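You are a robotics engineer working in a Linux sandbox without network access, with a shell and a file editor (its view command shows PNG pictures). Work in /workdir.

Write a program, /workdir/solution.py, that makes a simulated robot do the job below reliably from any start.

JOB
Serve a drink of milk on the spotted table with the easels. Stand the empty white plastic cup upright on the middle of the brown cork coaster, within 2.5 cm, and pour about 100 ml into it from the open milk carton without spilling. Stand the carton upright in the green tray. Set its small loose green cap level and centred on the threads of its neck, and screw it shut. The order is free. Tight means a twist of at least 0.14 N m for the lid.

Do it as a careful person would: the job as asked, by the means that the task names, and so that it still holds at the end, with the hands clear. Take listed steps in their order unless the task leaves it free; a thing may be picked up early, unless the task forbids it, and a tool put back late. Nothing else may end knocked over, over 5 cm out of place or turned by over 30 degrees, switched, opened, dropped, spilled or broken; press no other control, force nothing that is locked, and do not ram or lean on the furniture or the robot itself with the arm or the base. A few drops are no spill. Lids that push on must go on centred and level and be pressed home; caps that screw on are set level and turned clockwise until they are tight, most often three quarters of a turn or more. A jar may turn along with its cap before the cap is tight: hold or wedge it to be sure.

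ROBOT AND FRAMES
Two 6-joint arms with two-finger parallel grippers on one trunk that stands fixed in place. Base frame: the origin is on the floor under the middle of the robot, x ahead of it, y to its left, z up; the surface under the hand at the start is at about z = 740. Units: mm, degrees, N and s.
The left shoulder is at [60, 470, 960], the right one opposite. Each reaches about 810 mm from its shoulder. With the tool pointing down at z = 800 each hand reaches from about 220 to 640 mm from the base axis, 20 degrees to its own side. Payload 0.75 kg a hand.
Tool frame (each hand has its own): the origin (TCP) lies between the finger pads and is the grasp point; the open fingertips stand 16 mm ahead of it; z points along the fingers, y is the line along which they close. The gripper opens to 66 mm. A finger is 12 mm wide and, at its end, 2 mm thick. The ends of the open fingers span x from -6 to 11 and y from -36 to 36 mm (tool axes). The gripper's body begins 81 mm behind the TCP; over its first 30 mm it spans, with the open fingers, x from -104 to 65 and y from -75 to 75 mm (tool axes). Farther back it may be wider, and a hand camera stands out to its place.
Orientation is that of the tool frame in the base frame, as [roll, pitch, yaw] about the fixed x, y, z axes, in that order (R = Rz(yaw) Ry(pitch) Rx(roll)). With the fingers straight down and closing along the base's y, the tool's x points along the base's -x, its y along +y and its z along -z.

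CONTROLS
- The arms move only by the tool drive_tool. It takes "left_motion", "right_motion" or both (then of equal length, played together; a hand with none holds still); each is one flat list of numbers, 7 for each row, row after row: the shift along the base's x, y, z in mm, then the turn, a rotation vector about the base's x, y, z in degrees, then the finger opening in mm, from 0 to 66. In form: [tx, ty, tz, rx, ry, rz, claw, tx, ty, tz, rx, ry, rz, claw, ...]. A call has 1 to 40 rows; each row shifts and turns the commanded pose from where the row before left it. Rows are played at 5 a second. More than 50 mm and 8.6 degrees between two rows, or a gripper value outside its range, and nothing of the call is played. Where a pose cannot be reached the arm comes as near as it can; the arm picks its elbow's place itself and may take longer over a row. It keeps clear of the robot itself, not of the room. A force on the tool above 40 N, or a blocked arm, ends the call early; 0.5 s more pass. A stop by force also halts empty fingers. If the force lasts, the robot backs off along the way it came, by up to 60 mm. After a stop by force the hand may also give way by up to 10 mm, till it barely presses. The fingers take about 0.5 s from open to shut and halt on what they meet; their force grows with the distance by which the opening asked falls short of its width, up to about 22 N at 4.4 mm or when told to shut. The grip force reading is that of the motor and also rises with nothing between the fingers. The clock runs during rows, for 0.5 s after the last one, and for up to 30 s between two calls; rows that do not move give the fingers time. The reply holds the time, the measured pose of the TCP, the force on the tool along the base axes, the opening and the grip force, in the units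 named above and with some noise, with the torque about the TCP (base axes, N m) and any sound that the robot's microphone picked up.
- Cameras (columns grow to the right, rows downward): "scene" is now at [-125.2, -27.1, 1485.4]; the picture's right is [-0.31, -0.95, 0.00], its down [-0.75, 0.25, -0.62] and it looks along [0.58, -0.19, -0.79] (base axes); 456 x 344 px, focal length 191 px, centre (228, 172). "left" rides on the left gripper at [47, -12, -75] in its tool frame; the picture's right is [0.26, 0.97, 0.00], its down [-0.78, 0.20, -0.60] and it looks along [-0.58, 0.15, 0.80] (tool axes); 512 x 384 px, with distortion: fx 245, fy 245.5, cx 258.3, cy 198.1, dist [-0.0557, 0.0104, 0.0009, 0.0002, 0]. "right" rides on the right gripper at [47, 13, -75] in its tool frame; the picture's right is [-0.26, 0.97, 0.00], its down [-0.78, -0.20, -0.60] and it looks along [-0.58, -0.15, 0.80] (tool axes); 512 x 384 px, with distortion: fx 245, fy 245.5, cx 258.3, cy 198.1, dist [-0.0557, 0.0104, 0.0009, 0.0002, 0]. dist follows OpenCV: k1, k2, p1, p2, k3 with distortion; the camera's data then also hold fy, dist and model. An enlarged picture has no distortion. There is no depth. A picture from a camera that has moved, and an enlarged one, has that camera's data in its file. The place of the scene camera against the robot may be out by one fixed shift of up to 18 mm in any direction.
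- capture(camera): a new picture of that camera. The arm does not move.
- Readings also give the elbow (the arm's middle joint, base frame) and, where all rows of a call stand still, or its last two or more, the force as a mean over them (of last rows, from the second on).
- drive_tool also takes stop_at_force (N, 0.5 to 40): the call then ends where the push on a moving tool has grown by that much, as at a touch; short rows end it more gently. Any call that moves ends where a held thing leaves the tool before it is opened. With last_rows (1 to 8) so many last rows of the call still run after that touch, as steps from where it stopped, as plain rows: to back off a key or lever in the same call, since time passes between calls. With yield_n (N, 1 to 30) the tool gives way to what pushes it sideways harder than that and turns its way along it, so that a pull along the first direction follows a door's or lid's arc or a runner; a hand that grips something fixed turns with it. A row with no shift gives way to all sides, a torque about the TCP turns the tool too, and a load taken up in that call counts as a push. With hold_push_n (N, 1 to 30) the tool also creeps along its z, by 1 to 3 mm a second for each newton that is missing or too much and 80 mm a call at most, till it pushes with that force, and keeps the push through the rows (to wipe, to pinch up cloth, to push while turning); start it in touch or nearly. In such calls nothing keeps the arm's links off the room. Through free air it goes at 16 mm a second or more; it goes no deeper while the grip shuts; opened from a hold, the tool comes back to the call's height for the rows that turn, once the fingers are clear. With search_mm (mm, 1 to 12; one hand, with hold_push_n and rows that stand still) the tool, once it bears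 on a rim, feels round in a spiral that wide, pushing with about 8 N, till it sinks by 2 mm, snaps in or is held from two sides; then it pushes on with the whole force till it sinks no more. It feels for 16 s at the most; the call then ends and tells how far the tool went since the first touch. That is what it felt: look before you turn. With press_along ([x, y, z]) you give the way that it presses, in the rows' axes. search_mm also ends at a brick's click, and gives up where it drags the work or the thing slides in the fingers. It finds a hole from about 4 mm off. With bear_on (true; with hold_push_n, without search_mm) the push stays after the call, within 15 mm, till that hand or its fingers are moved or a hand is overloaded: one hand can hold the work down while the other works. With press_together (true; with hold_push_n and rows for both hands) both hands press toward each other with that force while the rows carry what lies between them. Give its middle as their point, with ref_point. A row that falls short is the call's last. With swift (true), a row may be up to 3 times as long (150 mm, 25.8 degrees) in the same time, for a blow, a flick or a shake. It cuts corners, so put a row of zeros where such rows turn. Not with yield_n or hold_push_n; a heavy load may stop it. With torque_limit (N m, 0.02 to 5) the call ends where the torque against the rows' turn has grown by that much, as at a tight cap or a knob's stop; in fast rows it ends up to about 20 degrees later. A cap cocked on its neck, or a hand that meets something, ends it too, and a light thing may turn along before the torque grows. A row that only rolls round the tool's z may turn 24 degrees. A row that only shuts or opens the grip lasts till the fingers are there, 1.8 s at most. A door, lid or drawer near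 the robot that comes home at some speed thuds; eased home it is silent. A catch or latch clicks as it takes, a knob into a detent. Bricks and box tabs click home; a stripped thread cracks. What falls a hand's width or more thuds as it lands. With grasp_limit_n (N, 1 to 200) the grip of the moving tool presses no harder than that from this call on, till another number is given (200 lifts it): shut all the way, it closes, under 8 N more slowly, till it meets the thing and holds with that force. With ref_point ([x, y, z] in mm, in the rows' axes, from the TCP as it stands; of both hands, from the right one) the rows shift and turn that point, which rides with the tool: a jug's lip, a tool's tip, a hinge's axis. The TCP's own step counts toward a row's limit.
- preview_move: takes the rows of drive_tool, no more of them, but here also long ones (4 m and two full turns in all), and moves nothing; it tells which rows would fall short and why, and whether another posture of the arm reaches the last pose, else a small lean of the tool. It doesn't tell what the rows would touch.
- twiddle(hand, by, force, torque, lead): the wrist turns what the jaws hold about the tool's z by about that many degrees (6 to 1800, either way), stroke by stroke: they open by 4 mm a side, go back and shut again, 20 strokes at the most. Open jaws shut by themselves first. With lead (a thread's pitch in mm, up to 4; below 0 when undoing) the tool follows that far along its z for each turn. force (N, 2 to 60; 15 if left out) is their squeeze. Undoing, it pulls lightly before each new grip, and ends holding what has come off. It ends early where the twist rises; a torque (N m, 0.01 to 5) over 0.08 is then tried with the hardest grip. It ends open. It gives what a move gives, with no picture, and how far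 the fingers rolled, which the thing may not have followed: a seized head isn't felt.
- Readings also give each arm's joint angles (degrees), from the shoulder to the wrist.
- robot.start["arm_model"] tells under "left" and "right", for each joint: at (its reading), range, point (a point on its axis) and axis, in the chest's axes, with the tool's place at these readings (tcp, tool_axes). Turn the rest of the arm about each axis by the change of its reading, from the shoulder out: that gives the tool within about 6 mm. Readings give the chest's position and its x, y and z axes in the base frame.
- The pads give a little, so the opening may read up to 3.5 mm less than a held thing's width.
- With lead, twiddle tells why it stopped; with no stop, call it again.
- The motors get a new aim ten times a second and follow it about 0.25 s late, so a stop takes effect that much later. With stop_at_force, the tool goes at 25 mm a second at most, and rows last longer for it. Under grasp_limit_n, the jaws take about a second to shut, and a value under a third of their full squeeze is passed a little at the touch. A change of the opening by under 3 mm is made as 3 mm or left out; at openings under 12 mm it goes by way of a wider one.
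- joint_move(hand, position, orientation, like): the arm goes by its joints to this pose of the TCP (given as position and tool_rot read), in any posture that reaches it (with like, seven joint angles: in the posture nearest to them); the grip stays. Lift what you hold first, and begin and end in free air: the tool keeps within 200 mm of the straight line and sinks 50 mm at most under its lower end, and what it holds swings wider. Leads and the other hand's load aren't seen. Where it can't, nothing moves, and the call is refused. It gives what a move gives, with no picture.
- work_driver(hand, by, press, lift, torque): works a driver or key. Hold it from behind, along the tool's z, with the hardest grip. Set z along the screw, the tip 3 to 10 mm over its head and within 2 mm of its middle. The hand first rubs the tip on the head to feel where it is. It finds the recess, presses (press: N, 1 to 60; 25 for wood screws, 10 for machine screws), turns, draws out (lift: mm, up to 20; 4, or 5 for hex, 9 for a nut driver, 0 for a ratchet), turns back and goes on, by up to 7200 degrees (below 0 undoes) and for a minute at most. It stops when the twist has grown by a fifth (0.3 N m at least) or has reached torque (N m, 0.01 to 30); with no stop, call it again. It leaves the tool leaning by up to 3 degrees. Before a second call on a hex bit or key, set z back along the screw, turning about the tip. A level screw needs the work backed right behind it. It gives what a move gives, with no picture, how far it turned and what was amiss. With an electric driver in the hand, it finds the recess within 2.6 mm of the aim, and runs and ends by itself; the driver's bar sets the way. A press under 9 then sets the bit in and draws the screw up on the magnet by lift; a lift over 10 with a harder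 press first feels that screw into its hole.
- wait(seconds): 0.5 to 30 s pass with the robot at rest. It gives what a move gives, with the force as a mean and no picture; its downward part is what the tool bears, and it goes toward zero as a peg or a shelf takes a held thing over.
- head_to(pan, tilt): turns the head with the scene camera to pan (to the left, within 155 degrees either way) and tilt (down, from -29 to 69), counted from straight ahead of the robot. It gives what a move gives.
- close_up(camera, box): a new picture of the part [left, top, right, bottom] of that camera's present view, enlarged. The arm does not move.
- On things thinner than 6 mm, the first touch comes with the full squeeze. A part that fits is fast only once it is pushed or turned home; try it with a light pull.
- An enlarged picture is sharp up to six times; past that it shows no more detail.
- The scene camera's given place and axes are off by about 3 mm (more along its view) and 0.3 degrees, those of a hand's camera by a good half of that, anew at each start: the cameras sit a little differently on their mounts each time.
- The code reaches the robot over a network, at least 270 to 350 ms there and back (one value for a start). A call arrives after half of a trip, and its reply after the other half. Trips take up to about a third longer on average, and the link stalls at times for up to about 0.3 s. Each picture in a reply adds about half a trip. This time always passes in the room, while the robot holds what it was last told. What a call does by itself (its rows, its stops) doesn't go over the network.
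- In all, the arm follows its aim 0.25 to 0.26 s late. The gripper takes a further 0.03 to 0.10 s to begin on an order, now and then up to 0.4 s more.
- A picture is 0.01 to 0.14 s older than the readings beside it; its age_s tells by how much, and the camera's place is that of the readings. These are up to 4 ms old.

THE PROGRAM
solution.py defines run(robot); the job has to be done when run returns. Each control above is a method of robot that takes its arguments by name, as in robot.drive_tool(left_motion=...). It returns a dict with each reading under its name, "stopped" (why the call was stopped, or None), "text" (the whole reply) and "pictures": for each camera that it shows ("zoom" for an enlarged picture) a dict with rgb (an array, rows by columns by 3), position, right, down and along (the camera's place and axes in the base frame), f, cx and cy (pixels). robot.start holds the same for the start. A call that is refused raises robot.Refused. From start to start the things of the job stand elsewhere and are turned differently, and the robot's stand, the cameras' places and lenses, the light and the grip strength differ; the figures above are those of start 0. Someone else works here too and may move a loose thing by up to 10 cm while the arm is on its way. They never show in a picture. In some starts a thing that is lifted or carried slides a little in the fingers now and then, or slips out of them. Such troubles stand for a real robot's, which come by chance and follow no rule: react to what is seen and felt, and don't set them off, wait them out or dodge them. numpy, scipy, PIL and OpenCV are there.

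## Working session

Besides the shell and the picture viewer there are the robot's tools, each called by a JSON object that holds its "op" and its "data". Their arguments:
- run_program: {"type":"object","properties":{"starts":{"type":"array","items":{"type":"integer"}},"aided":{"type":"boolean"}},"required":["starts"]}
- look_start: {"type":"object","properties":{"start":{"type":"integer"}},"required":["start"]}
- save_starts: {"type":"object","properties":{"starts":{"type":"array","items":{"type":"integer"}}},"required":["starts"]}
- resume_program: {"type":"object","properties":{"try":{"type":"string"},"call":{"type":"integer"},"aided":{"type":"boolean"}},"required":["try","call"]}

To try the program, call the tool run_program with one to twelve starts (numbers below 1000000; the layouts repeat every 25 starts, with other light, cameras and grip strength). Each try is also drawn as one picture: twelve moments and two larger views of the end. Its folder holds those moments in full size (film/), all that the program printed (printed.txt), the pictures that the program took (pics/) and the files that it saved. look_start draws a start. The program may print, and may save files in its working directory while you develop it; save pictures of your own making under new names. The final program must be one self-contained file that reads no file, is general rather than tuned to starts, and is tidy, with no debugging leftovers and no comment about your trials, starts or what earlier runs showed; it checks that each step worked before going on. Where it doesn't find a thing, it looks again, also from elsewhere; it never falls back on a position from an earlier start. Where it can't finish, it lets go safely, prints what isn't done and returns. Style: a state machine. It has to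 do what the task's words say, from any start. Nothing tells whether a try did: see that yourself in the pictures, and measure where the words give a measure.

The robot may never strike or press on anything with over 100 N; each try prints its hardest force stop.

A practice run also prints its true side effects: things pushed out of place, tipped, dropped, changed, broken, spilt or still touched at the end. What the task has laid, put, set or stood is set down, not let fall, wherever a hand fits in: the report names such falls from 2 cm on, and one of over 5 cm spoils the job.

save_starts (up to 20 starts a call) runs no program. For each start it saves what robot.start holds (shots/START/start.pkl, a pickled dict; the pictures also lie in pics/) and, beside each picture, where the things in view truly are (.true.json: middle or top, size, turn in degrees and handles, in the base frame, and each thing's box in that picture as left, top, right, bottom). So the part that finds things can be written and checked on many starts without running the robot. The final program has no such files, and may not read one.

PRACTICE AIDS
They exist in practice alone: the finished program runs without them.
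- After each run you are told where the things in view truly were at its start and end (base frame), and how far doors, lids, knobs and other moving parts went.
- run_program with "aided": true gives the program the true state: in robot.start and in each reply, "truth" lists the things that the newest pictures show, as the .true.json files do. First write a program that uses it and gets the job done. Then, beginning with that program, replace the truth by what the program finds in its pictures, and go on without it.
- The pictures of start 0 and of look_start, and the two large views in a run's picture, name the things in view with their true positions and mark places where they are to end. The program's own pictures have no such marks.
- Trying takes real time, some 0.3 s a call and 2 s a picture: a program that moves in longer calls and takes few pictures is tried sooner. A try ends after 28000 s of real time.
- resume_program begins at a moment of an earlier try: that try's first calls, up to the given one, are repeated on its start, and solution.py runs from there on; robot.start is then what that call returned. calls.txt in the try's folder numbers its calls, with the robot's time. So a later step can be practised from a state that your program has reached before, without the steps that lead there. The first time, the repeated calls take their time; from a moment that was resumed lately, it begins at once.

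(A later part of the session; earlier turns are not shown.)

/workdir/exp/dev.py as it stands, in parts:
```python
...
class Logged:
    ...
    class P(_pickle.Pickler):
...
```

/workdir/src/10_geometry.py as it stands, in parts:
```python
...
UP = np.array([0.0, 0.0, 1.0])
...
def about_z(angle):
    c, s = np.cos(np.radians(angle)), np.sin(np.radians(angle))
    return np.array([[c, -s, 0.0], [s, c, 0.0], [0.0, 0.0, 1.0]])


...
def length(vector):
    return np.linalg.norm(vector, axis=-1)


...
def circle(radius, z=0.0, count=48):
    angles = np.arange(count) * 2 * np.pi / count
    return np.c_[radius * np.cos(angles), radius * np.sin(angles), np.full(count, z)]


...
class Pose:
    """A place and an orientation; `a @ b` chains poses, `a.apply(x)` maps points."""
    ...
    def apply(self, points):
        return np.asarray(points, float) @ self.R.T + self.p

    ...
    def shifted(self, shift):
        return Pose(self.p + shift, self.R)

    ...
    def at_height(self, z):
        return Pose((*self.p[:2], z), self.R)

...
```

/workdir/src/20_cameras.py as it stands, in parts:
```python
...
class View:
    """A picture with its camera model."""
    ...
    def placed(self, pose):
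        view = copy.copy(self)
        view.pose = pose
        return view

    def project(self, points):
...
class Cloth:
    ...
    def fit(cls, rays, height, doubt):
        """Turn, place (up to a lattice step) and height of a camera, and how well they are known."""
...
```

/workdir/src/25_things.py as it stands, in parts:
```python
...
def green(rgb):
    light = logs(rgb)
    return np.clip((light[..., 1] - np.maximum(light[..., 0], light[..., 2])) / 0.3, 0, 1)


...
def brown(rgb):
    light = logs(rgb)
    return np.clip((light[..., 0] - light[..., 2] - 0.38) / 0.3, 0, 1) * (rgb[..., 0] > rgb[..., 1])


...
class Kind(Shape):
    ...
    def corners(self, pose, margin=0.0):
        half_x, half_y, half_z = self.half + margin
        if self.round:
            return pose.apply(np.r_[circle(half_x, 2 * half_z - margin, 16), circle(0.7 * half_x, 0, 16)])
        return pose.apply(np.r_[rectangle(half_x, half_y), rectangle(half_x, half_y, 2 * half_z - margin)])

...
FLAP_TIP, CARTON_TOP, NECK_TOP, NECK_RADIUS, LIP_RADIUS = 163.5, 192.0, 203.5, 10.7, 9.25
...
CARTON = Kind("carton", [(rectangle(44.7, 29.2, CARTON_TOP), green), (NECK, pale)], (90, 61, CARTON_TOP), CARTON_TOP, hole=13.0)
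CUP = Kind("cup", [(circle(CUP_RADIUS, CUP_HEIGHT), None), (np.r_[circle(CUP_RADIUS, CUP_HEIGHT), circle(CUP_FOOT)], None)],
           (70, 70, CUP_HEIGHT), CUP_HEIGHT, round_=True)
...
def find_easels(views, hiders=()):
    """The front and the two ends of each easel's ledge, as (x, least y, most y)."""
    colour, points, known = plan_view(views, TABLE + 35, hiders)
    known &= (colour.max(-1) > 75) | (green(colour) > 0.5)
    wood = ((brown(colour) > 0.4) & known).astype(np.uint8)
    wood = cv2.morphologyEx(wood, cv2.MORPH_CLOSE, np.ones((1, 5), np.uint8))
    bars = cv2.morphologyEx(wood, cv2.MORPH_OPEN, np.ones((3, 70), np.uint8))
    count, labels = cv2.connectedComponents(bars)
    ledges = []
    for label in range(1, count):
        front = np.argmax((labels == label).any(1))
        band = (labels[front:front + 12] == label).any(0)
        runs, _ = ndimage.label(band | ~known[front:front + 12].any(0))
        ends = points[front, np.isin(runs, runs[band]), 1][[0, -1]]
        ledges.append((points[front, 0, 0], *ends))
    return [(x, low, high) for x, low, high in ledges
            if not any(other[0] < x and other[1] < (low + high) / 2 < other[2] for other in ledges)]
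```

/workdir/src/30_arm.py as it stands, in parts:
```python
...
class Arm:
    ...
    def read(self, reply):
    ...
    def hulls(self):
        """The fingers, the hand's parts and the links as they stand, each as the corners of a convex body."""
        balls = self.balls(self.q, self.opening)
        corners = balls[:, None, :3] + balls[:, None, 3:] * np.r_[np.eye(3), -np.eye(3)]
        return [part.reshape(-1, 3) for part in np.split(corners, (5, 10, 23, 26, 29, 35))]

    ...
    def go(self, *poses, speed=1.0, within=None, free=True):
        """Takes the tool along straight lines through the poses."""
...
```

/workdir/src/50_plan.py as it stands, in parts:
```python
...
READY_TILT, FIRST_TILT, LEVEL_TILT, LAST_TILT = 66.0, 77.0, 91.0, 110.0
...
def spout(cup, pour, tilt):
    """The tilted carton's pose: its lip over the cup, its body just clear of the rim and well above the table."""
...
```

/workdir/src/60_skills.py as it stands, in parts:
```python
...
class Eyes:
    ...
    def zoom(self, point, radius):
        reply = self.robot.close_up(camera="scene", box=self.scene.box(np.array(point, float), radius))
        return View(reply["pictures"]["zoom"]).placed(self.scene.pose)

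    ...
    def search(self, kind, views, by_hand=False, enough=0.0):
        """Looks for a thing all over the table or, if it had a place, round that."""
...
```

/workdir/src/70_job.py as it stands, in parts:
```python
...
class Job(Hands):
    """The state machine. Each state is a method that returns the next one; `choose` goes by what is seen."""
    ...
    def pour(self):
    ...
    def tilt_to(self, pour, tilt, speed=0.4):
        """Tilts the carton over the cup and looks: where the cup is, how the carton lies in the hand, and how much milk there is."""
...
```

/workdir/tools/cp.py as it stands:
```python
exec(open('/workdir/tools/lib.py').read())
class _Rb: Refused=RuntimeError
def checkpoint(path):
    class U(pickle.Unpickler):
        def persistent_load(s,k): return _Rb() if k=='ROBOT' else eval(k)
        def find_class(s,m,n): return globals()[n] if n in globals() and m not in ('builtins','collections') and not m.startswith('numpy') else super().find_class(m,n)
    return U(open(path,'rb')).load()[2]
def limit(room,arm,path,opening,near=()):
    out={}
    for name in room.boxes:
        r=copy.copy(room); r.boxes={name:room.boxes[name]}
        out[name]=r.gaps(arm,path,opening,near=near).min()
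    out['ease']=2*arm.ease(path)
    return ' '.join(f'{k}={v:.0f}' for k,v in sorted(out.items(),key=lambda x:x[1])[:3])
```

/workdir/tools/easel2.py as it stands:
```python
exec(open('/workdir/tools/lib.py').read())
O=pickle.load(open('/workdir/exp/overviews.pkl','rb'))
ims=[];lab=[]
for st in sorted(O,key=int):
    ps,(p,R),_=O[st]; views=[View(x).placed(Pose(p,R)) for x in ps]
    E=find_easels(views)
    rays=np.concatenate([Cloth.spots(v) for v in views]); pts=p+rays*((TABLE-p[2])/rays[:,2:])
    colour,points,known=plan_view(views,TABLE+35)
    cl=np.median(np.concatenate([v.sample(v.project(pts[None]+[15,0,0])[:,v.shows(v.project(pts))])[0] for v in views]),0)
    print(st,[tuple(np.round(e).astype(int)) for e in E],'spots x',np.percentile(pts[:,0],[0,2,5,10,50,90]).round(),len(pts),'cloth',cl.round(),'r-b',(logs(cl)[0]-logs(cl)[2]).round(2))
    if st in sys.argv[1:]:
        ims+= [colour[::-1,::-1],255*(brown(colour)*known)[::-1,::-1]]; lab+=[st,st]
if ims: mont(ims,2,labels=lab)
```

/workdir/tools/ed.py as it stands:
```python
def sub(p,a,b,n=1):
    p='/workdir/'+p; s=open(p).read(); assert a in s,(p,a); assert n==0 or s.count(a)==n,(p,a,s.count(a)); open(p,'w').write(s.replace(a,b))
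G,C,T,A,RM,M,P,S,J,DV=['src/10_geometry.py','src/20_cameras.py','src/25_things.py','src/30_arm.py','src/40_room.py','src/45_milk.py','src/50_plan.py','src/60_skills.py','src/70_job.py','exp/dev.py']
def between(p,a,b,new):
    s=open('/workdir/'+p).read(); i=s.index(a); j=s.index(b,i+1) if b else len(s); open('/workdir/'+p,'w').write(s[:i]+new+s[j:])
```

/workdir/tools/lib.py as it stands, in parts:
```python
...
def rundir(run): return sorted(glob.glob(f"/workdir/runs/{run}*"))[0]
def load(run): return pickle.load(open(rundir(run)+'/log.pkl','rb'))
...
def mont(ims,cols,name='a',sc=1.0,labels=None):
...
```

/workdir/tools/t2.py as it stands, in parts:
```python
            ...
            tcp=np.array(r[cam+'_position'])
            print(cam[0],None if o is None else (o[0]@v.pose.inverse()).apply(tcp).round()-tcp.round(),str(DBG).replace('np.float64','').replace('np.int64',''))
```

View /workdir/view/a.png

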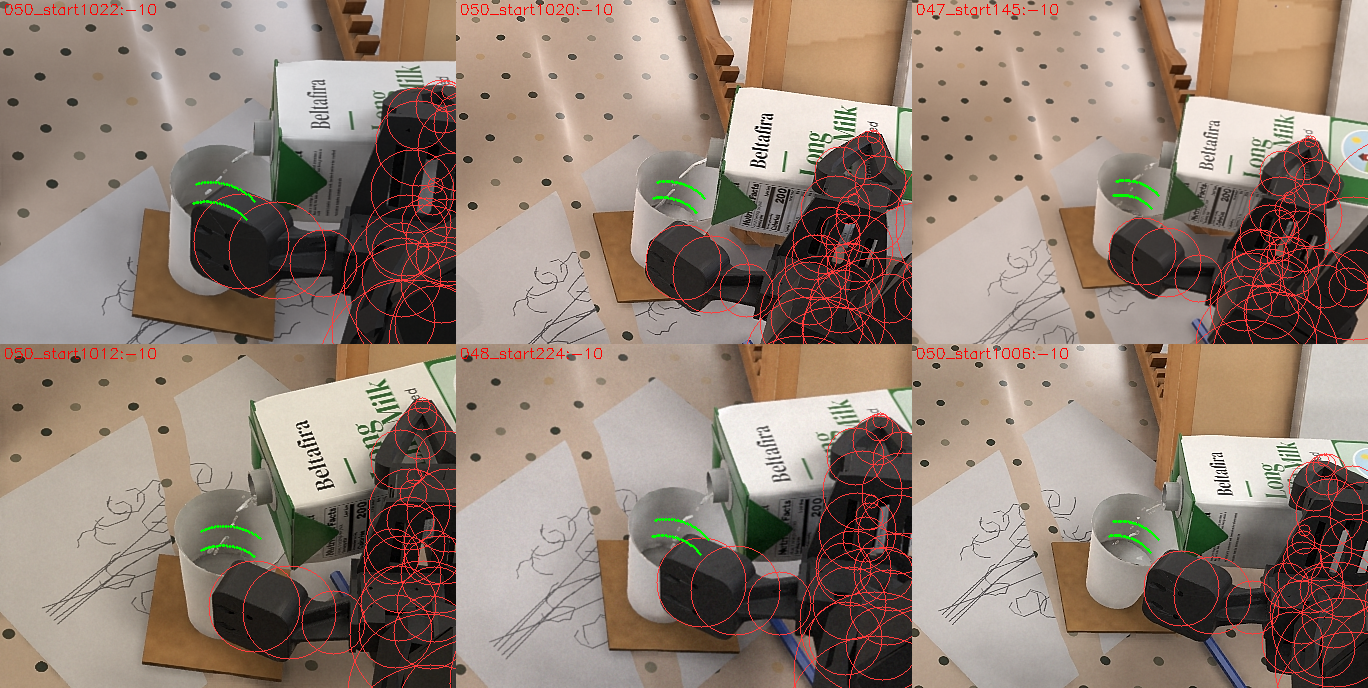

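```bash
cd /workdir; cat > tools/hop2.py <<'E'
import re,glob,sys,numpy as np
for f in sorted(glob.glob('/workdir/runs/0*_start*/debug.txt')):
    name=f.split('/')[3]; txt=open(f).read()
    if 'left its place' not in txt and 'cup has been moved' not in txt: continue
    out=[];d=None
    for l in txt.splitlines():
        m=re.search(r'cup sh ([\d.]+) d \[(.*?)\]',l)
        if m: d=np.hypot(*map(float,m.group(2).split()))
        m=re.search(r'TILT (\S+) (\S+) ml (\S+)',l)
        if m and d is not None: out.append(f'{float(m.group(1)):.0f}/{float(m.group(3)):.0f}:{d:.1f}')
        if 'TROUBLE' in l and 'cup' in l: out.append('\n  !!%.1f'%(d or 0))
    if '1010' not in name: print(name,' '.join(out))
E
python3 tools/hop2.py | cut -c1-900; cat tools/r.sh tools/b.sh tools/jit.py
```

```text
047_start163 66/0:0.2 77/0:0.0 78/0:0.0 79/0:0.1 80/0:0.0 81/0:0.0 82/0:0.1 82/0:0.0 83/0:0.0 84/0:0.0 85/0:0.0 86/0:0.1 87/0:0.0 88/0:0.0 89/0:0.0 90/0:0.0 90/0:0.1 91/0:0.0 92/0:0.1 92/0:0.0 93/0:0.0 93/0:0.0 94/0:0.1 94/0:0.0 95/0:0.0 95/0:0.2 96/10:0.2 96/20:0.4 96/30:0.1 96/42:1.0 
  !!2.4 66/50:0.1 77/53:0.0 78/53:0.1 78/53:0.1 79/53:0.1 80/51:0.0 81/54:0.1 81/52:0.1 82/52:0.1 83/50:0.0 84/50:0.0 84/53:0.0 85/50:0.0 86/50:0.0 87/52:0.0 88/52:0.1 88/53:0.1 89/53:0.0 90/51:0.1 90/50:0.1 91/51:0.0 92/53:0.1 93/52:0.0 94/53:0.0 94/53:0.0 95/54:0.1 96/53:0.0 96/59:0.0 97/66:0.0 98/72:0.0 98/84:0.0 98/93:0.1 99/102:0.1 
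  !!8.3 66/97:0.1 77/102:0.1 63/101:0.0 63/95:0.0
#!/bin/bash
# r.sh checkpoint.pkl files... : build with embedded checkpoint
cp=$1; shift; /workdir/tools/b.sh "$@"
python -c "
import zlib,base64; print('RESUME=',base64.b64encode(zlib.compress(open('$cp','rb').read())))" >> /workdir/solution.py
#!/bin/bash
cd /workdir; cat src/[0-8]*.py exp/dev.py "$@" > solution.py
python -c "
import runpy; d=runpy.run_path('solution.py'); assert 'run' in d and 'main' in d; print('built')"
exec(open('/workdir/tools/lib.py').read())
for d in sorted(sum((glob.glob(f'/workdir/runs/{a}*') for a in sys.argv[1:]),[])):
    try: L=pickle.load(open(d+'/log.pkl','rb'))
    except Exception: continue
    sp=None;T={};rows=[];cup=None
    for e in L:
        if e[0]=='cmd' and e[1]=='scene': sp=Pose(*e[3])
        if e[0]=='close_up': last=e[3]['pictures']['zoom']
        if e[0]=='cmd' and e[1]=='pour':
            v=View(last); v=v.placed(sp) if sp else v
            cup=cup or standing(*e[3][2])
            cup,sh=CUP.fit(cup,[v],(5,5,0,0,0,0),(4,2.5,1.5,1.5),hiders=[CARTON.corners(Pose(e[3][0],e[3][1]),3)])
            rows.append((cup.p[:2],e[3][3],sh))
    if not rows: continue
    k=next((i for i,r in enumerate(rows) if r[1]>0),len(rows)); mv=[length(b[0]-a[0]) for a,b in zip(rows,rows[1:])]
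    print(d.split('/')[-1][:13].ljust(13),'sh %.2f'%min(r[2] for r in rows),'dry max %.1f'%max(mv[1:max(k-4,2)]),'|',' '.join(f'{rows[i+1][1]:.0f}:'+(f'{mv[i]:.1f}' if mv[i]>0.35 else '-') for i in range(max(k-4,0),min(len(mv),k+11))))
```

```bash
cd /workdir; ls runs/050_start1010/cp_* | xargs -n1 basename | sort -t_ -k2 -n | tr '\n' ' '; echo; python3 - <<'E'
import json,glob
f=sorted(glob.glob('/workdir/shots/*/pics/*scene*.true.json'))[0]; d=json.load(open(f))
for t in (d if isinstance(d,list) else d.get('things',d)): print(t)
E
```

```text
cp_13_stage_carton.pkl cp_32_set_carton.pkl cp_41_let_go.pkl cp_44_survey.pkl cp_50_take_cup.pkl cp_61_set_cup.pkl cp_71_let_go.pkl cp_74_survey.pkl cp_80_take_carton.pkl cp_98_pour.pkl cp_105_set_carton.pkl cp_116_let_go.pkl cp_119_survey.pkl cp_129_take_carton.pkl cp_150_pour.pkl cp_157_set_carton.pkl cp_168_let_go.pkl cp_171_survey.pkl cp_181_take_carton.pkl cp_199_pour.pkl cp_298_recover.pkl cp_300_survey.pkl cp_307_pour.pkl cp_387_recover.pkl cp_389_survey.pkl cp_396_pour.pkl cp_562_take_cap.pkl cp_572_stand_carton.pkl cp_590_seat_cap.pkl cp_612_screw_cap.pkl cp_628_let_go.pkl cp_634_survey.pkl cp_660_recover.pkl cp_662_survey.pkl cp_682_recover.pkl cp_684_survey.pkl cp_704_recover.pkl cp_706_survey.pkl cp_726_recover.pkl cp_728_survey.pkl cp_748_recover.pkl cp_750_wind_up.pkl 
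{'name': 'plastic cup', 'centre': [535.0, -242.0, 782.0], 'size': [71.0, 68.0, 83.0], 'yaw': 17.0, 'tilt': 0, 'foot_top_z': [740.0, 824.0], 'box': [221, 136, 235, 155]}
{'name': 'cork coaster back', 'centre': [247.0, -226.0, 742.0], 'size': [90.0, 90.0, 4.0], 'yaw': 144.0, 'tilt': 0, 'foot_top_z': [740.0, 744.0], 'box': [232, 187, 257, 206]}
{'name': 'long life milk carton', 'centre': [414.0, -154.0, 842.0], 'size': [90.0, 61.0, 203.0], 'yaw': 52.0, 'tilt': 0, 'foot_top_z': [740.0, 943.0], 'box': [203, 138, 229, 181]}
{'name': 'finished tray', 'top': [340.0, 40.0, 744.0], 'size': [152.0, 192.0], 'yaw': -90.0}
{'name': 'finished work tray', 'centre': [340.0, 40.0, 752.0], 'size': [160.0, 200.0, 25.0], 'yaw': -90.0, 'tilt': 0, 'foot_top_z': [740.0, 765.0], 'box': [158, 173, 203, 223]}
{'name': 'lid', 'centre': [300.0, 170.0, 745.0], 'size': [27.0, 27.0, 11.0], 'yaw': -180.0, 'tilt': 0, 'foot_top_z': [740.0, 751.0], 'box': [147, 210, 154, 217]}
{'name': 'near table easel board', 'centre': [573.0, 178.0, 909.0], 'handles': [[675.0, 178.0, 1041.0]], 'moves': 'turns', 'axis': [0.0, -1.0, 0.0], 'pivot': [488.0, 178.0, 761.0], 'now': 56.2, 'shut_open': [20.0, 80.0], 'box': [46, 88, 197, 195]}
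{'name': 'flower painting', 'centre': [539.0, 228.0, 885.0], 'size': [180.0, 240.0, 17.0], 'yaw': -90.0, 'tilt': 56, 'foot_top_z': [781.0, 990.0], 'box': [91, 125, 152, 185]}
{'name': 'coloured pencil', 'centre': [278.0, -349.0, 744.0], 'size': [172.0, 7.0, 8.0], 'yaw': -160.0, 'tilt': 30, 'foot_top_z': [738.0, 749.0], 'box': [254, 173, 278, 194]}
{'name': 'pencil sketch', 'centre': [405.0, -225.0, 740.0], 'corners': [[414.0, -407.0, 741.0], [579.0, -277.0, 740.0], [396.0, -43.0, 740.0], [231.0, -173.0, 740.0]], 'top_z': 741.0, 'own_corners': [[396.0, -43.0, 740.0], [231.0, -173.0, 740.0], [414.0, -407.0, 741.0], [579.0, -277.0, 740.0]], 'lies_open': 1.0, 'box': [196, 146, 266, 203]}
{'name': 'blank canvas', 'centre': [554.0, -582.0, 952.0], 'size': [300.0, 400.0, 17.0], 'yaw': -90.0, 'tilt': 56, 'foot_top_z': [781.0, 1123.0], 'box': [263, 57, 322, 150]}
{'name': 'far table easel board', 'centre': [543.0, -572.0, 909.0], 'handles': [[645.0, -572.0, 1041.0]], 'moves': 'turns', 'axis': [0.0, -1.0, 0.0], 'pivot': [458.0, -572.0, 761.0], 'now': 56.2, 'shut_open': [20.0, 80.0], 'box': [238, 72, 338, 158]}
```

```bash
cd /workdir; cat > /tmp/e.py <<'E'
exec(open('/workdir/tools/ed.py').read())
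sub(T,'''    known &= (colour.max(-1) > 75) | (green(colour) > 0.5)
    wood = ((brown(colour) > 0.4) & known).astype(np.uint8)
''','''    known &= (colour.max(-1) > 75) | (green(colour) > 0.5)
    wood = ((brown(colour) > 0.4) & known & (points[..., 0] > FLOOR_SHOWS)).astype(np.uint8)
''')
sub(T,'''    """The front and the two ends of each easel's ledge, as (x, least y, most y)."""''',
'''    """The front and the two ends of each easel's ledge, as (x, least y, most y). Wood close to the robot is the floor."""''')
sub(T,"points[..., 0] > FLOOR_SHOWS","points[..., 0] > 280")
E
python3 /tmp/e.py; python3 tools/easel2.py 1015 | sed 's/np.int64//g' | grep "^15 \|^1015 \|^24 \|^205 " | cut -c1-120
ls runs/050_start1013/cp_*pour*; cat > exp/hop1.py <<'E'

def _fill(self,pour):
    arm=self.right; tilt=90.0
    self.tilt_to(pour,READY_TILT); self.tilt_to(pour,84)
    def rest(n):
        self.cup_share=0; ml=self.tilt_to(pour,tilt-10,speed=1.0); out=[]
        for i in range(n):
            self.robot.wait(seconds=2.5)
            view=self.zoom(self.at[CUP].p+95*UP,66)
            cup,share=CUP.fit(self.at[CUP],[view],hiders=[CARTON.corners(arm.carried,3)])
            out.append(round(float(length(cup.p-self.at[CUP].p)),1)); self.at[CUP]=cup
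        print('rest',round(ml),out); return ml
    for mark in (6,18,30,42,54):
        out=[]
        for i in range(30):
            b=self.at[CUP]; ml=self.tilt_to(pour,tilt); out.append((round(tilt,1),round(ml),round(float(length(b.p-self.at[CUP].p)),1)))
            if ml>mark: break
            tilt+=0.35 if not ml else 0.15
        print('flow',out); rest(12)
    raise SystemExit
Job.fill=_fill
E
tools/r.sh $(ls runs/050_start1013/cp_*pour*.pkl | sort -t_ -k3 -n | tail -1) exp/hop1.py
```

```text
15 [((576), (-520), (-220)), ((606), (42), (518))] spots x [219. 238. 251. 264. 381. 617.] 320 cloth [206. 179. 153.] r-
24 [((366), (-520), (-266)), ((396), (-4), (492))] spots x [228. 228. 228. 254. 412. 726.] 191 cloth [165. 147. 129.] r-
205 [((366), (-520), (-326)), ((396), (-66), (428)), ((610), (390), (518))] spots x [227. 227. 227. 253. 408. 725.] 161 
1015 [((572), (-520), (-222)), ((602), (38), (518))] spots x [216. 237. 250. 267. 378. 614.] 321 cloth [226. 183. 161.] 
runs/050_start1013/cp_94_pour.pkl
built
```

{"op": "resume_program", "data": {"try": "runs/050_start1013", "call": 94}}

```text
start 1013: the program ran to its end; ended at 611 s after 234 calls; force stops 0; side effects: long life carton tipped; long life carton is still touched; picture: runs/051_start1013/film.png
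truly, at the start (base frame, mm): plastic cup middle [573.0, -285.0, 782.0], turned 32.0 degrees; cork coaster back middle [316.0, -196.0, 742.0], turned 25.0 degrees; long life milk carton middle [487.0, -122.0, 842.0], turned 107.0 degrees; finished tray top [340.0, 40.0, 744.0], turned -90.0 degrees; finished work tray middle [340.0, 40.0, 752.0], turned -90.0 degrees; lid middle [300.0, 170.0, 745.0], turned 180.0 degrees; near table easel board middle [573.0, 178.0, 909.0], turned to 56.2 degrees (shut 20.0, open 80.0); flower painting middle [540.0, 228.0, 885.0], turned -90.0 degrees; coloured pencil middle [278.0, -349.0, 744.0], turned -160.0 degrees; pencil sketch middle [405.0, -225.0, 740.0], its own corners [[396.0, -44.0, 740.0], [231.0, -173.0, 740.0], [414.0, -407.0, 741.0], [579.0, -278.0, 740.0]], 100% lying open
truly, at the end (base frame, mm): plastic cup middle [313.0, -198.0, 786.0], turned 25.0 degrees; cork coaster back middle [313.0, -196.0, 742.0], turned 27.0 degrees; long life milk carton middle [417.0, -179.0, 882.0], turned 100.0 degrees; finished tray top [340.0, 40.0, 744.0], turned -90.0 degrees; pencil sketch middle [405.0, -225.0, 740.0], its own corners [[396.0, -44.0, 740.0], [231.0, -173.0, 740.0], [414.0, -407.0, 741.0], [579.0, -277.0, 740.0]], 100% lying open; coloured pencil middle [278.0, -349.0, 744.0], turned -160.0 degrees; finished work tray middle [340.0, 40.0, 752.0], turned -90.0 degrees; near table easel board middle [573.0, 178.0, 909.0], turned to 56.2 degrees (shut 20.0, open 80.0); lid middle [300.0, 170.0, 745.0], turned 180.0 degrees; flower painting middle [540.0, 228.0, 885.0], turned -90.0 degrees; far table easel board middle [543.0, -572.0, 909.0], turned to 56.2 degrees (shut 20.0, open 80.0); blank canvas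 middle [553.0, -582.0, 952.0], turned -90.0 degrees
truly, parts that move: near table easel board turns from 20 (shut) to 80 (open) degrees: 56.2 at the start, 56.2 to 56.2 on the way, 56.2 at the end; far table easel board turns from 20 (shut) to 80 (open) degrees: 56.2 at the start, 56.2 to 56.2 on the way, 56.2 at the end
flow [(90.0, 0, 0.1), (90.3, 0, 0.1), (90.7, 0, 0.1), (91.0, 0, 0.1), (91.4, 0, 0.1), (91.7, 0, 0.1), (92.1, 0, 0.0), (92.4, 0, 0.0), (92.8, 0, 0.1), (93.1, 0, 0.1), (93.5, 0, 0.0), (93.8, 0, 0.0), (94.2, 0, 0.1), (94.5, 0, 0.0), (94.9, 0, 0.0), (95.2, 8, 0.1)]
rest 11 [0.0, 0.0, 0.0, 0.0, 0.0, 0.0, 0.0, 0.0, 0.1, 0.1, 0.0, 0.0]
flow [(95.2, 16, 0.1), (95.4, 22, 0.2)]
rest 23 [0.0, 0.0, 0.0, 0.0, 0.0, 0.0, 0.0, 0.1, 0.0, 0.0, 0.0, 0.0]
flow [(95.4, 27, 0.0), (95.5, 30, 0.0), (95.7, 33, 0.2)]
rest 35 [0.0, 0.0, 0.0, 0.0, 0.0, 0.0, 0.0, 0.0, 0.0, 0.0, 0.0, 0.0]
flow [(95.7, 38, 0.1), (95.8, 43, 0.0)]
rest 39 [0.0, 0.0, 0.1, 0.0, 0.0, 0.0, 0.0, 0.0, 0.0, 0.1, 0.1, 0.1]
flow [(95.8, 38, 0.1), (96.0, 46, 0.1), (96.1, 47, 0.1), (96.3, 48, 0.1), (96.4, 58, 0.1)]
rest 62 [0.0, 0.1, 0.0, 0.1, 0.0, 0.0, 0.0, 0.0, 0.0, 0.0, 0.0, 0.0]
calls 328 t 611.2 cpu 10
```

```bash
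cd /workdir; cat > tools/hop3.py <<'E'
import re,glob,sys,numpy as np
R=[];P=[]
for f in sorted(glob.glob('/workdir/runs/0[45]*_start*/debug.txt')):
    name=f.split('/')[3]
    if not 47<=int(name[:3])<=50 or '1010' in name or '1022' in name: continue
    rows=[];d=None
    for l in open(f):
        m=re.search(r'cup sh ([\d.]+) d \[(.*?)\]',l)
        if m: d=np.hypot(*map(float,m.group(2).split()))
        m=re.search(r'TILT (\S+) (\S+) ml (\S+)',l)
        if m: rows.append((float(m.group(1)),float(m.group(3)),d))
    for a,b in zip(rows,rows[1:]):
        if a[1]>0 and b[1]>0 and b[0]>=a[0] and abs(b[0]-a[0])<2: R.append((a[1],b[1],b[2]))
    i=next((k for k,r in enumerate(rows) if r[1]>60),None)
    if i: print(name[9:].ljust(5),' '.join(f'{r[1]:.0f}'+(f'*{r[2]:.1f}' if r[2]>0.35 else '') for r in rows[max(i-9,0):i+2]))
R=np.array(R); R=R[R[:,1]<58]; dv=R[:,1]-R[:,0]
for lo,hi in ((-20,2),(2,5),(5,8),(8,11),(11,30)):
    s=(dv>=lo)&(dv<hi); print(lo,hi,s.sum(),'jit',(R[s,2]>0.35).sum(),'per ml',((R[s,2]>0.35).sum()/max(dv[s].sum(),1)).round(3))
E
python3 tools/hop3.py
```

```text
126   0 0 0 0 0 0*0.6 25*1.9 34 46*0.4 62 73
135   0 0 0 0 20*2.0 27*0.7 32*0.4 43*1.3 54 63 74
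136   0 0 0 0 0*0.7 0 46 48*0.7 60 70 81*0.4
137   0 0 0 0*0.9 0*2.3 32 0 47*0.5 56 67 73
140   0 0 0 0 0*1.8 43 0 53*0.5 54 70 84
145   0 0 0 0 0*2.8 0 0*0.7 51*0.4 55*1.1 69 79
148   0 0 0 0 20*1.0 34 37*0.5 53*0.5 58 67 72
154   0 0 0 23*1.0 0*1.3 21 43 44*0.5 52 74*0.4 82
159   0 0 0 0 0 34*0.7 42 42*0.4 53*6.5 63 70
160   0 0 0 0 0 19*0.8 32 46 60 61 63
161   0 0 0 0 0 0*2.0 0*0.8 51*0.6 56*0.6 68 73
163   50 51 53 52 53 53 54 53 59 66 72
200   0 0 0 13 18 26*3.1 42 52 56 61 70
203   0 0 0 0*1.0 0*0.4 27 50*1.2 56 60 69 76
205   0 0 4 8*1.1 22*0.9 29 40 45 56*0.7 63 70
207   0 0 12 0*0.7 0*2.1 27 36*0.8 42*0.7 52 64 70
208   0 0 0 0 0 0 34 47 56 68 78
214   0 3 0 0*0.4 11*1.1 27*0.8 40*0.4 46*0.4 56 63 70
216   0 0 0 0 24*0.8 34 45 51*0.5 60 70 81
218   0 0 0 11*0.4 17*1.4 32*0.5 45*0.7 51*0.4 58 70 80
219   0 0 0 0 22 23*0.6 24 45*0.4 52 61 70
221   0 0 0 15 22 30 40 50 58 68 76
224   0 0 32 0 25 26 37 0 55 68 89
202   0 0 0 6 12 20 32 42 47 61 66
1001  0 0 0 0 32*1.0 47 56*0.4 59 60 67 68
1004  0 0 23*0.8 0*1.4 0 26 34 51 58 80 88
1006  0 0 0 0 0 0*1.9 34 46 52 61 68
1009  0 0 0 0 0*0.6 0*1.4 0 0 46 75 82
1011  0 0 0 0*0.6 36*0.4 40*1.1 30 52*0.4 58*0.5 70 82
1012  0 0 0 0 0 27 0 37 40 62*0.4 75
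1013  0 0 0 9 5*0.4 25*0.6 32*0.9 46*0.4 53*1.8 67 75
1017  0 0 0 0 26*0.5 18*0.9 30 38 54 61 76
1020  0 0 0 0 0 0 0 50 60 68 76
-20 2 30 jit 5 per ml 5.0
2 5 13 jit 5 per ml 0.115
5 8 27 jit 12 per ml 0.068
8 11 18 jit 4 per ml 0.022
11 30 30 jit 15 per ml 0.034
```

```bash
cd /workdir; cat > exp/hop2.py <<'E'

def _fill(self,pour):
    arm=self.right; tilt=94.0
    self.tilt_to(pour,READY_TILT); self.tilt_to(pour,86); self.tilt_to(pour,93)
    out=[]; t0=arm.time
    for i in range(60):
        arm.go(spout(self.at[CUP],pour,tilt)@arm.load.hold,speed=0.4); row=[]
        for k in range(LOOKS):
            if k: self.robot.wait(seconds=1.5)
            view=self.zoom(self.at[CUP].p+95*UP,66)
            hiders=[CARTON.corners(arm.carried,3),*arm.hulls()]
            cup,share=CUP.fit(self.at[CUP],[view],hiders=hiders[:1])
            d=float(length(cup.p-self.at[CUP].p)); self.at[CUP]=cup
            ml=self.gauge.read(cup,view,hiders); row.append(f'{ml:.0f}'+(f'*{d:.1f}' if d>0.25 else ''))
        out.append(f'[{arm.time-t0:.0f}s {tilt:.1f}] '+' '.join(row)); tilt+=STEP
        if ml>62: break
    print(' '.join(out))
    raise SystemExit
Job.fill=_fill
E
echo "LOOKS,STEP=2,0.6" > exp/par.py; tools/r.sh runs/050_start1013/cp_94_pour.pkl exp/hop2.py exp/par.py
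```

```text
built
```

{"op": "resume_program", "data": {"try": "runs/050_start1013", "call": 94}}

```text
start 1013: the program ran to its end; ended at 294 s after 42 calls; force stops 0; side effects: long life carton tipped; long life carton is still touched; picture: runs/052_start1013/film.png
truly, at the start (base frame, mm): plastic cup middle [573.0, -285.0, 782.0], turned 32.0 degrees; cork coaster back middle [316.0, -196.0, 742.0], turned 25.0 degrees; long life milk carton middle [487.0, -122.0, 842.0], turned 107.0 degrees; finished tray top [340.0, 40.0, 744.0], turned -90.0 degrees; finished work tray middle [340.0, 40.0, 752.0], turned -90.0 degrees; lid middle [300.0, 170.0, 745.0], turned 180.0 degrees; near table easel board middle [573.0, 178.0, 909.0], turned to 56.2 degrees (shut 20.0, open 80.0); flower painting middle [540.0, 228.0, 885.0], turned -90.0 degrees; coloured pencil middle [278.0, -349.0, 744.0], turned -160.0 degrees; pencil sketch middle [405.0, -225.0, 740.0], its own corners [[396.0, -44.0, 740.0], [231.0, -173.0, 740.0], [414.0, -407.0, 741.0], [579.0, -278.0, 740.0]], 100% lying open
truly, at the end (base frame, mm): plastic cup middle [312.0, -199.0, 786.0], turned 24.0 degrees; cork coaster back middle [312.0, -196.0, 742.0], turned 27.0 degrees; long life milk carton middle [418.0, -179.0, 884.0], turned 100.0 degrees; finished tray top [340.0, 40.0, 744.0], turned -90.0 degrees; pencil sketch middle [405.0, -225.0, 740.0], its own corners [[396.0, -44.0, 740.0], [231.0, -173.0, 740.0], [414.0, -407.0, 741.0], [579.0, -278.0, 740.0]], 100% lying open; coloured pencil middle [278.0, -349.0, 744.0], turned -160.0 degrees; finished work tray middle [340.0, 40.0, 752.0], turned -90.0 degrees; near table easel board middle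 [573.0, 178.0, 909.0], turned to 56.2 degrees (shut 20.0, open 80.0); lid middle [300.0, 170.0, 745.0], turned 180.0 degrees; flower painting middle [540.0, 228.0, 885.0], turned -90.0 degrees; far table easel board middle [543.0, -572.0, 909.0], turned to 56.2 degrees (shut 20.0, open 80.0); blank canvas middle [553.0, -582.0, 952.0], turned -90.0 degrees
truly, parts that move: near table easel board turns from 20 (shut) to 80 (open) degrees: 56.2 at the start, 56.2 to 56.2 on the way, 56.2 at the end; far table easel board turns from 20 (shut) to 80 (open) degrees: 56.2 at the start, 56.2 to 56.2 on the way, 56.2 at the end
[4s 94.0] 0 0 [9s 94.6] 0 0 [14s 95.2] 7 18*0.7 [20s 95.8] 24*0.4 32 [26s 96.4] 38 52 [32s 97.0] 59 70
calls 136 t 293.9 cpu 3
```

```bash
cd /workdir; echo "LOOKS,STEP=3,0.22" > exp/par.py; tools/r.sh runs/050_start1013/cp_94_pour.pkl exp/hop2.py exp/par.py
```

```text
built
```

{"op": "resume_program", "data": {"try": "runs/050_start1013", "call": 94}}

```text
start 1013: the program ran to its end; ended at 355 s after 84 calls; force stops 0; side effects: long life carton tipped; long life carton is still touched; picture: runs/053_start1013/film.png
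truly, at the start (base frame, mm): plastic cup middle [573.0, -285.0, 782.0], turned 32.0 degrees; cork coaster back middle [316.0, -196.0, 742.0], turned 25.0 degrees; long life milk carton middle [487.0, -122.0, 842.0], turned 107.0 degrees; finished tray top [340.0, 40.0, 744.0], turned -90.0 degrees; finished work tray middle [340.0, 40.0, 752.0], turned -90.0 degrees; lid middle [300.0, 170.0, 745.0], turned 180.0 degrees; near table easel board middle [573.0, 178.0, 909.0], turned to 56.2 degrees (shut 20.0, open 80.0); flower painting middle [540.0, 228.0, 885.0], turned -90.0 degrees; coloured pencil middle [278.0, -349.0, 744.0], turned -160.0 degrees; pencil sketch middle [405.0, -225.0, 740.0], its own corners [[396.0, -44.0, 740.0], [231.0, -173.0, 740.0], [414.0, -407.0, 741.0], [579.0, -278.0, 740.0]], 100% lying open
truly, at the end (base frame, mm): plastic cup middle [313.0, -198.0, 786.0], turned 25.0 degrees; cork coaster back middle [313.0, -196.0, 742.0], turned 27.0 degrees; long life milk carton middle [417.0, -178.0, 883.0], turned 100.0 degrees; finished tray top [340.0, 40.0, 744.0], turned -90.0 degrees; pencil sketch middle [405.0, -225.0, 740.0], its own corners [[396.0, -44.0, 740.0], [231.0, -173.0, 740.0], [414.0, -407.0, 741.0], [579.0, -277.0, 740.0]], 100% lying open; coloured pencil middle [278.0, -349.0, 744.0], turned -160.0 degrees; finished work tray middle [340.0, 40.0, 752.0], turned -90.0 degrees; near table easel board middle [573.0, 178.0, 909.0], turned to 56.2 degrees (shut 20.0, open 80.0); lid middle [300.0, 170.0, 745.0], turned 180.0 degrees; flower painting middle [540.0, 228.0, 885.0], turned -90.0 degrees; far table easel board middle [543.0, -572.0, 909.0], turned to 56.2 degrees (shut 20.0, open 80.0); blank canvas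 middle [553.0, -582.0, 952.0], turned -90.0 degrees
truly, parts that move: near table easel board turns from 20 (shut) to 80 (open) degrees: 56.2 at the start, 56.2 to 56.2 on the way, 56.2 at the end; far table easel board turns from 20 (shut) to 80 (open) degrees: 56.2 at the start, 56.2 to 56.2 on the way, 56.2 at the end
[3s 94.0] 0 0 0 [12s 94.2] 0 0 0 [20s 94.4] 6 5 5 [29s 94.7] 5*0.3 10 14 [38s 94.9] 26 26 22 [46s 95.1] 28 24 24 [55s 95.3] 31 36 42 [64s 95.5] 45 48 50 [72s 95.8] 52 48 48 [81s 96.0] 54 58 60 [90s 96.2] 62 67 69
calls 178 t 354.8 cpu 4
```

```bash
cd /workdir; cat > tools/stream.py <<'E'
exec(open('/workdir/tools/cp.py').read())
ims=[];lab=[]
for spec in sys.argv[2:]:
    run,idx=spec.split(':'); L=load(run); sc=Pose(*[e for e in L if e[0]=='cmd' and e[1]=='scene'][0][3]); V=[]
    side=int(open(rundir(run)+'/debug.txt').read().split('side=')[-1].split(',')[0])
    for e in L[1:]:
        if e[0]=='close_up': z=e[3]['pictures']['zoom']
        elif e[0]=='cmd' and e[1]=='pour': V.append((z,e[3]))
    for i in map(int,idx.split(',')):
        z,(p,R,cup,ml)=V[i]; v=View(z).placed(sc); c=Pose(p,R); S=3
        lip=c.apply(LIP_RADIUS*about_z(side)[:,0]+NECK_TOP*UP); m=v.project(cup+75*UP).astype(int)
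        x0,y0=m[0]-60,m[1]-65
        im=cv2.resize(np.clip((v.rgb[y0:y0+125,x0:x0+130].astype(float)-40)*1.5,0,255).astype('u1'),None,fx=S,fy=S,interpolation=cv2.INTER_CUBIC)
        for v0,col in((0,(0,0,255)),(150,(0,255,0)),(300,(255,0,0))):
            t=np.linspace(0,0.17,18)[:,None]; P=lip+v0*t*R[:,2]-4905*t**2*UP; P=P[P[:,2]>cup[2]]
            for x in v.project(P): cv2.circle(im,tuple(int(a) for a in (x-(x0,y0)+.5)*S),1,col,-1)
        ims.append(im); lab.append(f'{run[9:]} {i} ml{ml:.0f} h{lip[2]-cup[2]:.0f}')
mont(ims,int(sys.argv[1]),labels=lab)
E
python3 tools/stream.py 4 050_start1022:-24,-14,-12,-6 050_start1020:-12,-11,-9,-6 050_start1006:-13,-12,-10,-6; python3 - <<'E'
exec(open('/workdir/tools/lib.py').read())
L=load('050_start1020'); t=[e[3]['text'] for e in L[1:] if e[0]=='drive_tool' and e[1]=='pour']
print(t[-8][:1200])
E
```

```text
t: 425.9
left_position: [231.1, 401.0, 1081.5]
left_tool_rot: [-179.8, 0.7, -177.3]
left_ft_force: [-0.1, -0.7, 0.0]
left_ft_torque: [-0.02, 0.02, 0.0]
left_opening: 66.0
left_grip_force: 0.0
left_joint angles: [22.1, -33.4, 0.0, 116.1, -0.1, 96.6, 24.8]
left_elbow: [-47.1, 513.0, 1242.9]
right_position: [410.7, -367.0, 881.1]
right_tool_rot: [-89.4, -9.7, -115.1]
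right_ft_force: [0.2, 2.3, -8.7]
right_ft_torque: [0.01, -0.05, -0.11]
right_opening: 60.2
right_grip_force: 27.1
right_joint angles: [47.9, 33.6, 0.0, 139.3, 73.0, -88.5, -106.5]
right_elbow: [204.9, -310.0, 1177.0]
right joints allow a turn about the tool's z of: [280.0, -60.0]
chest position: [0.2, -0.1, 960.0]
chest axes: [[1.0, 0.0, -0.0001], [0.0, 1.0, 0.0001], [0.0001, -0.0001, 1.0]]
head pan, tilt: [0.0, 50.1]
```

View /workdir/view/a.png

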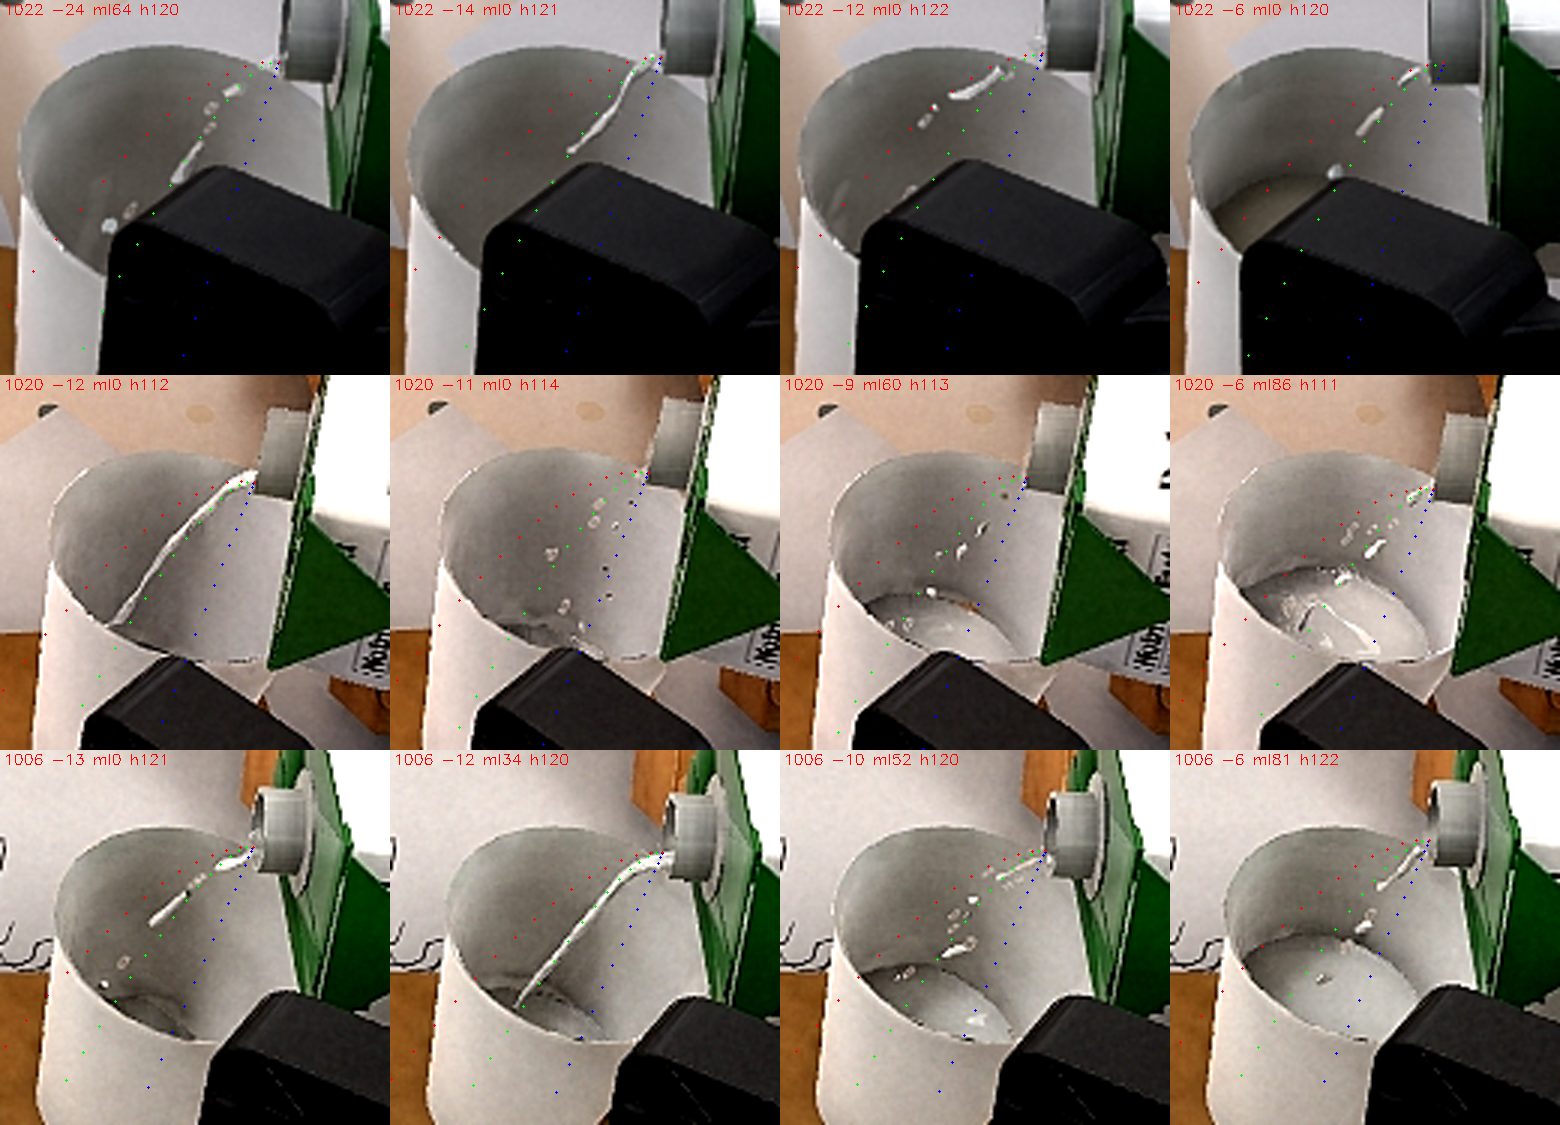

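```bash
cd /workdir; ls runs | tail -4; grep -n "280" src/25_things.py; grep -n "cup.p - 8" src/50_plan.py; cat tools/ed.py
```

```text
050_start1022
051_start1013
052_start1013
053_start1013
230:    wood = ((brown(colour) > 0.4) & known & (points[..., 0] > 280)).astype(np.uint8)
161:    pose = Pose(cup.p - 8 * about_z(pour.heading)[:, 0] - R @ lip, R)
def sub(p,a,b,n=1):
    p='/workdir/'+p; s=open(p).read(); assert a in s,(p,a); assert n==0 or s.count(a)==n,(p,a,s.count(a)); open(p,'w').write(s.replace(a,b))
G,C,T,A,RM,M,P,S,J,DV=['src/10_geometry.py','src/20_cameras.py','src/25_things.py','src/30_arm.py','src/40_room.py','src/45_milk.py','src/50_plan.py','src/60_skills.py','src/70_job.py','exp/dev.py']
def between(p,a,b,new):
    s=open('/workdir/'+p).read(); i=s.index(a); j=s.index(b,i+1) if b else len(s); open('/workdir/'+p,'w').write(s[:i]+new+s[j:])
```

```bash
cd /workdir; cat > tools/hop4.py <<'E'
import re,glob,sys,numpy as np
A=[];S=[]
for f in sorted(glob.glob('/workdir/runs/0[45]*_start*/debug.txt')):
    name=f.split('/')[3]
    if not 47<=int(name[:3])<=50 or '1010' in name: continue
    h=None;t=0
    for l in open(f):
        m=re.search(r'heading=(\d+), side=(-?\d+)',l)
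        if m: h=np.radians(float(m.group(1)))
        m=re.search(r'cup sh ([\d.]+) d \[(.*?)\]',l)
        if m:
            d=np.array(m.group(2).split(),float)
            if np.hypot(*d)>0.55: A.append((d@[np.cos(h),np.sin(h)],d@[-np.sin(h),np.cos(h)]))
        m=re.search(r'TILT (\S+)',l)
        if m: t=float(m.group(1))
        if '== ' in l: t=0
        m=re.search(r'LEARN \[(.*?)\]',l)
        if m and t:
            d=np.array(m.group(1).split(),float)
            if np.linalg.norm(d)>4: S.append((name[9:],t,d.tolist()))
A=np.array(A); print(len(A),'along>0',(A[:,0]>0).sum(),'mean',A.mean(0),'rms',np.sqrt((A**2).mean(0))); print(S)
E
python3 tools/hop4.py
cat > exp/par.py <<'E'
LOOKS,STEP=1,0.5
_spout=spout
def spout(cup,pour,tilt): return _spout(cup.shifted(-11*about_z(pour.heading)[:,0]),pour,tilt).at_height(_spout(cup,pour,tilt).p[2])
E
tools/r.sh runs/050_start1013/cp_94_pour.pkl exp/hop2.py exp/par.py
```

```text
54 along>0 23 mean [-0.16504431  0.01747118] rms [1.3087902  1.41120965]
[('159', 66.0, [0.0, 0.0, -4.4]), ('208', 96.1, [0.0, -0.0, 7.8]), ('1013', 77.9, [-5.4, 2.9, -0.0]), ('1013', 77.9, [-0.0, 0.0, -5.7])]
built
```

{"op": "resume_program", "data": {"try": "runs/050_start1013", "call": 94}}

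```text
start 1013: the program ran to its end; ended at 284 s after 36 calls; force stops 0; side effects: long life carton tipped; long life carton is still touched; picture: runs/054_start1013/film.png
truly, at the start (base frame, mm): plastic cup middle [573.0, -285.0, 782.0], turned 32.0 degrees; cork coaster back middle [316.0, -196.0, 742.0], turned 25.0 degrees; long life milk carton middle [487.0, -122.0, 842.0], turned 107.0 degrees; finished tray top [340.0, 40.0, 744.0], turned -90.0 degrees; finished work tray middle [340.0, 40.0, 752.0], turned -90.0 degrees; lid middle [300.0, 170.0, 745.0], turned 180.0 degrees; near table easel board middle [573.0, 178.0, 909.0], turned to 56.2 degrees (shut 20.0, open 80.0); flower painting middle [540.0, 228.0, 885.0], turned -90.0 degrees; coloured pencil middle [278.0, -349.0, 744.0], turned -160.0 degrees; pencil sketch middle [405.0, -225.0, 740.0], its own corners [[396.0, -44.0, 740.0], [231.0, -173.0, 740.0], [414.0, -407.0, 741.0], [579.0, -278.0, 740.0]], 100% lying open
truly, at the end (base frame, mm): plastic cup middle [313.0, -199.0, 786.0], turned 24.0 degrees; cork coaster back middle [313.0, -197.0, 742.0], turned 27.0 degrees; long life milk carton middle [427.0, -177.0, 883.0], turned 101.0 degrees; finished tray top [340.0, 40.0, 744.0], turned -90.0 degrees; pencil sketch middle [405.0, -225.0, 740.0], its own corners [[396.0, -44.0, 740.0], [231.0, -173.0, 740.0], [414.0, -407.0, 741.0], [579.0, -278.0, 740.0]], 100% lying open; coloured pencil middle [278.0, -349.0, 744.0], turned -160.0 degrees; finished work tray middle [340.0, 40.0, 752.0], turned -90.0 degrees; near table easel board middle [573.0, 178.0, 909.0], turned to 56.2 degrees (shut 20.0, open 80.0); lid middle [300.0, 170.0, 745.0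], turned 180.0 degrees; flower painting middle [540.0, 228.0, 885.0], turned -90.0 degrees; far table easel board middle [543.0, -572.0, 909.0], turned to 56.2 degrees (shut 20.0, open 80.0); blank canvas middle [553.0, -582.0, 952.0], turned -90.0 degrees
truly, parts that move: near table easel board turns from 20 (shut) to 80 (open) degrees: 56.2 at the start, 56.2 to 56.2 on the way, 56.2 at the end; far table easel board turns from 20 (shut) to 80 (open) degrees: 56.2 at the start, 56.2 to 56.2 on the way, 56.2 at the end
[3s 94.0] 0 [6s 94.5] 0 [8s 95.0] 0 [11s 95.5] 12 [14s 96.0] 16*1.2 [16s 96.5] 30 [19s 97.0] 43*0.5 [22s 97.5] 53 [24s 98.0] 64
calls 130 t 283.8 cpu 4
```

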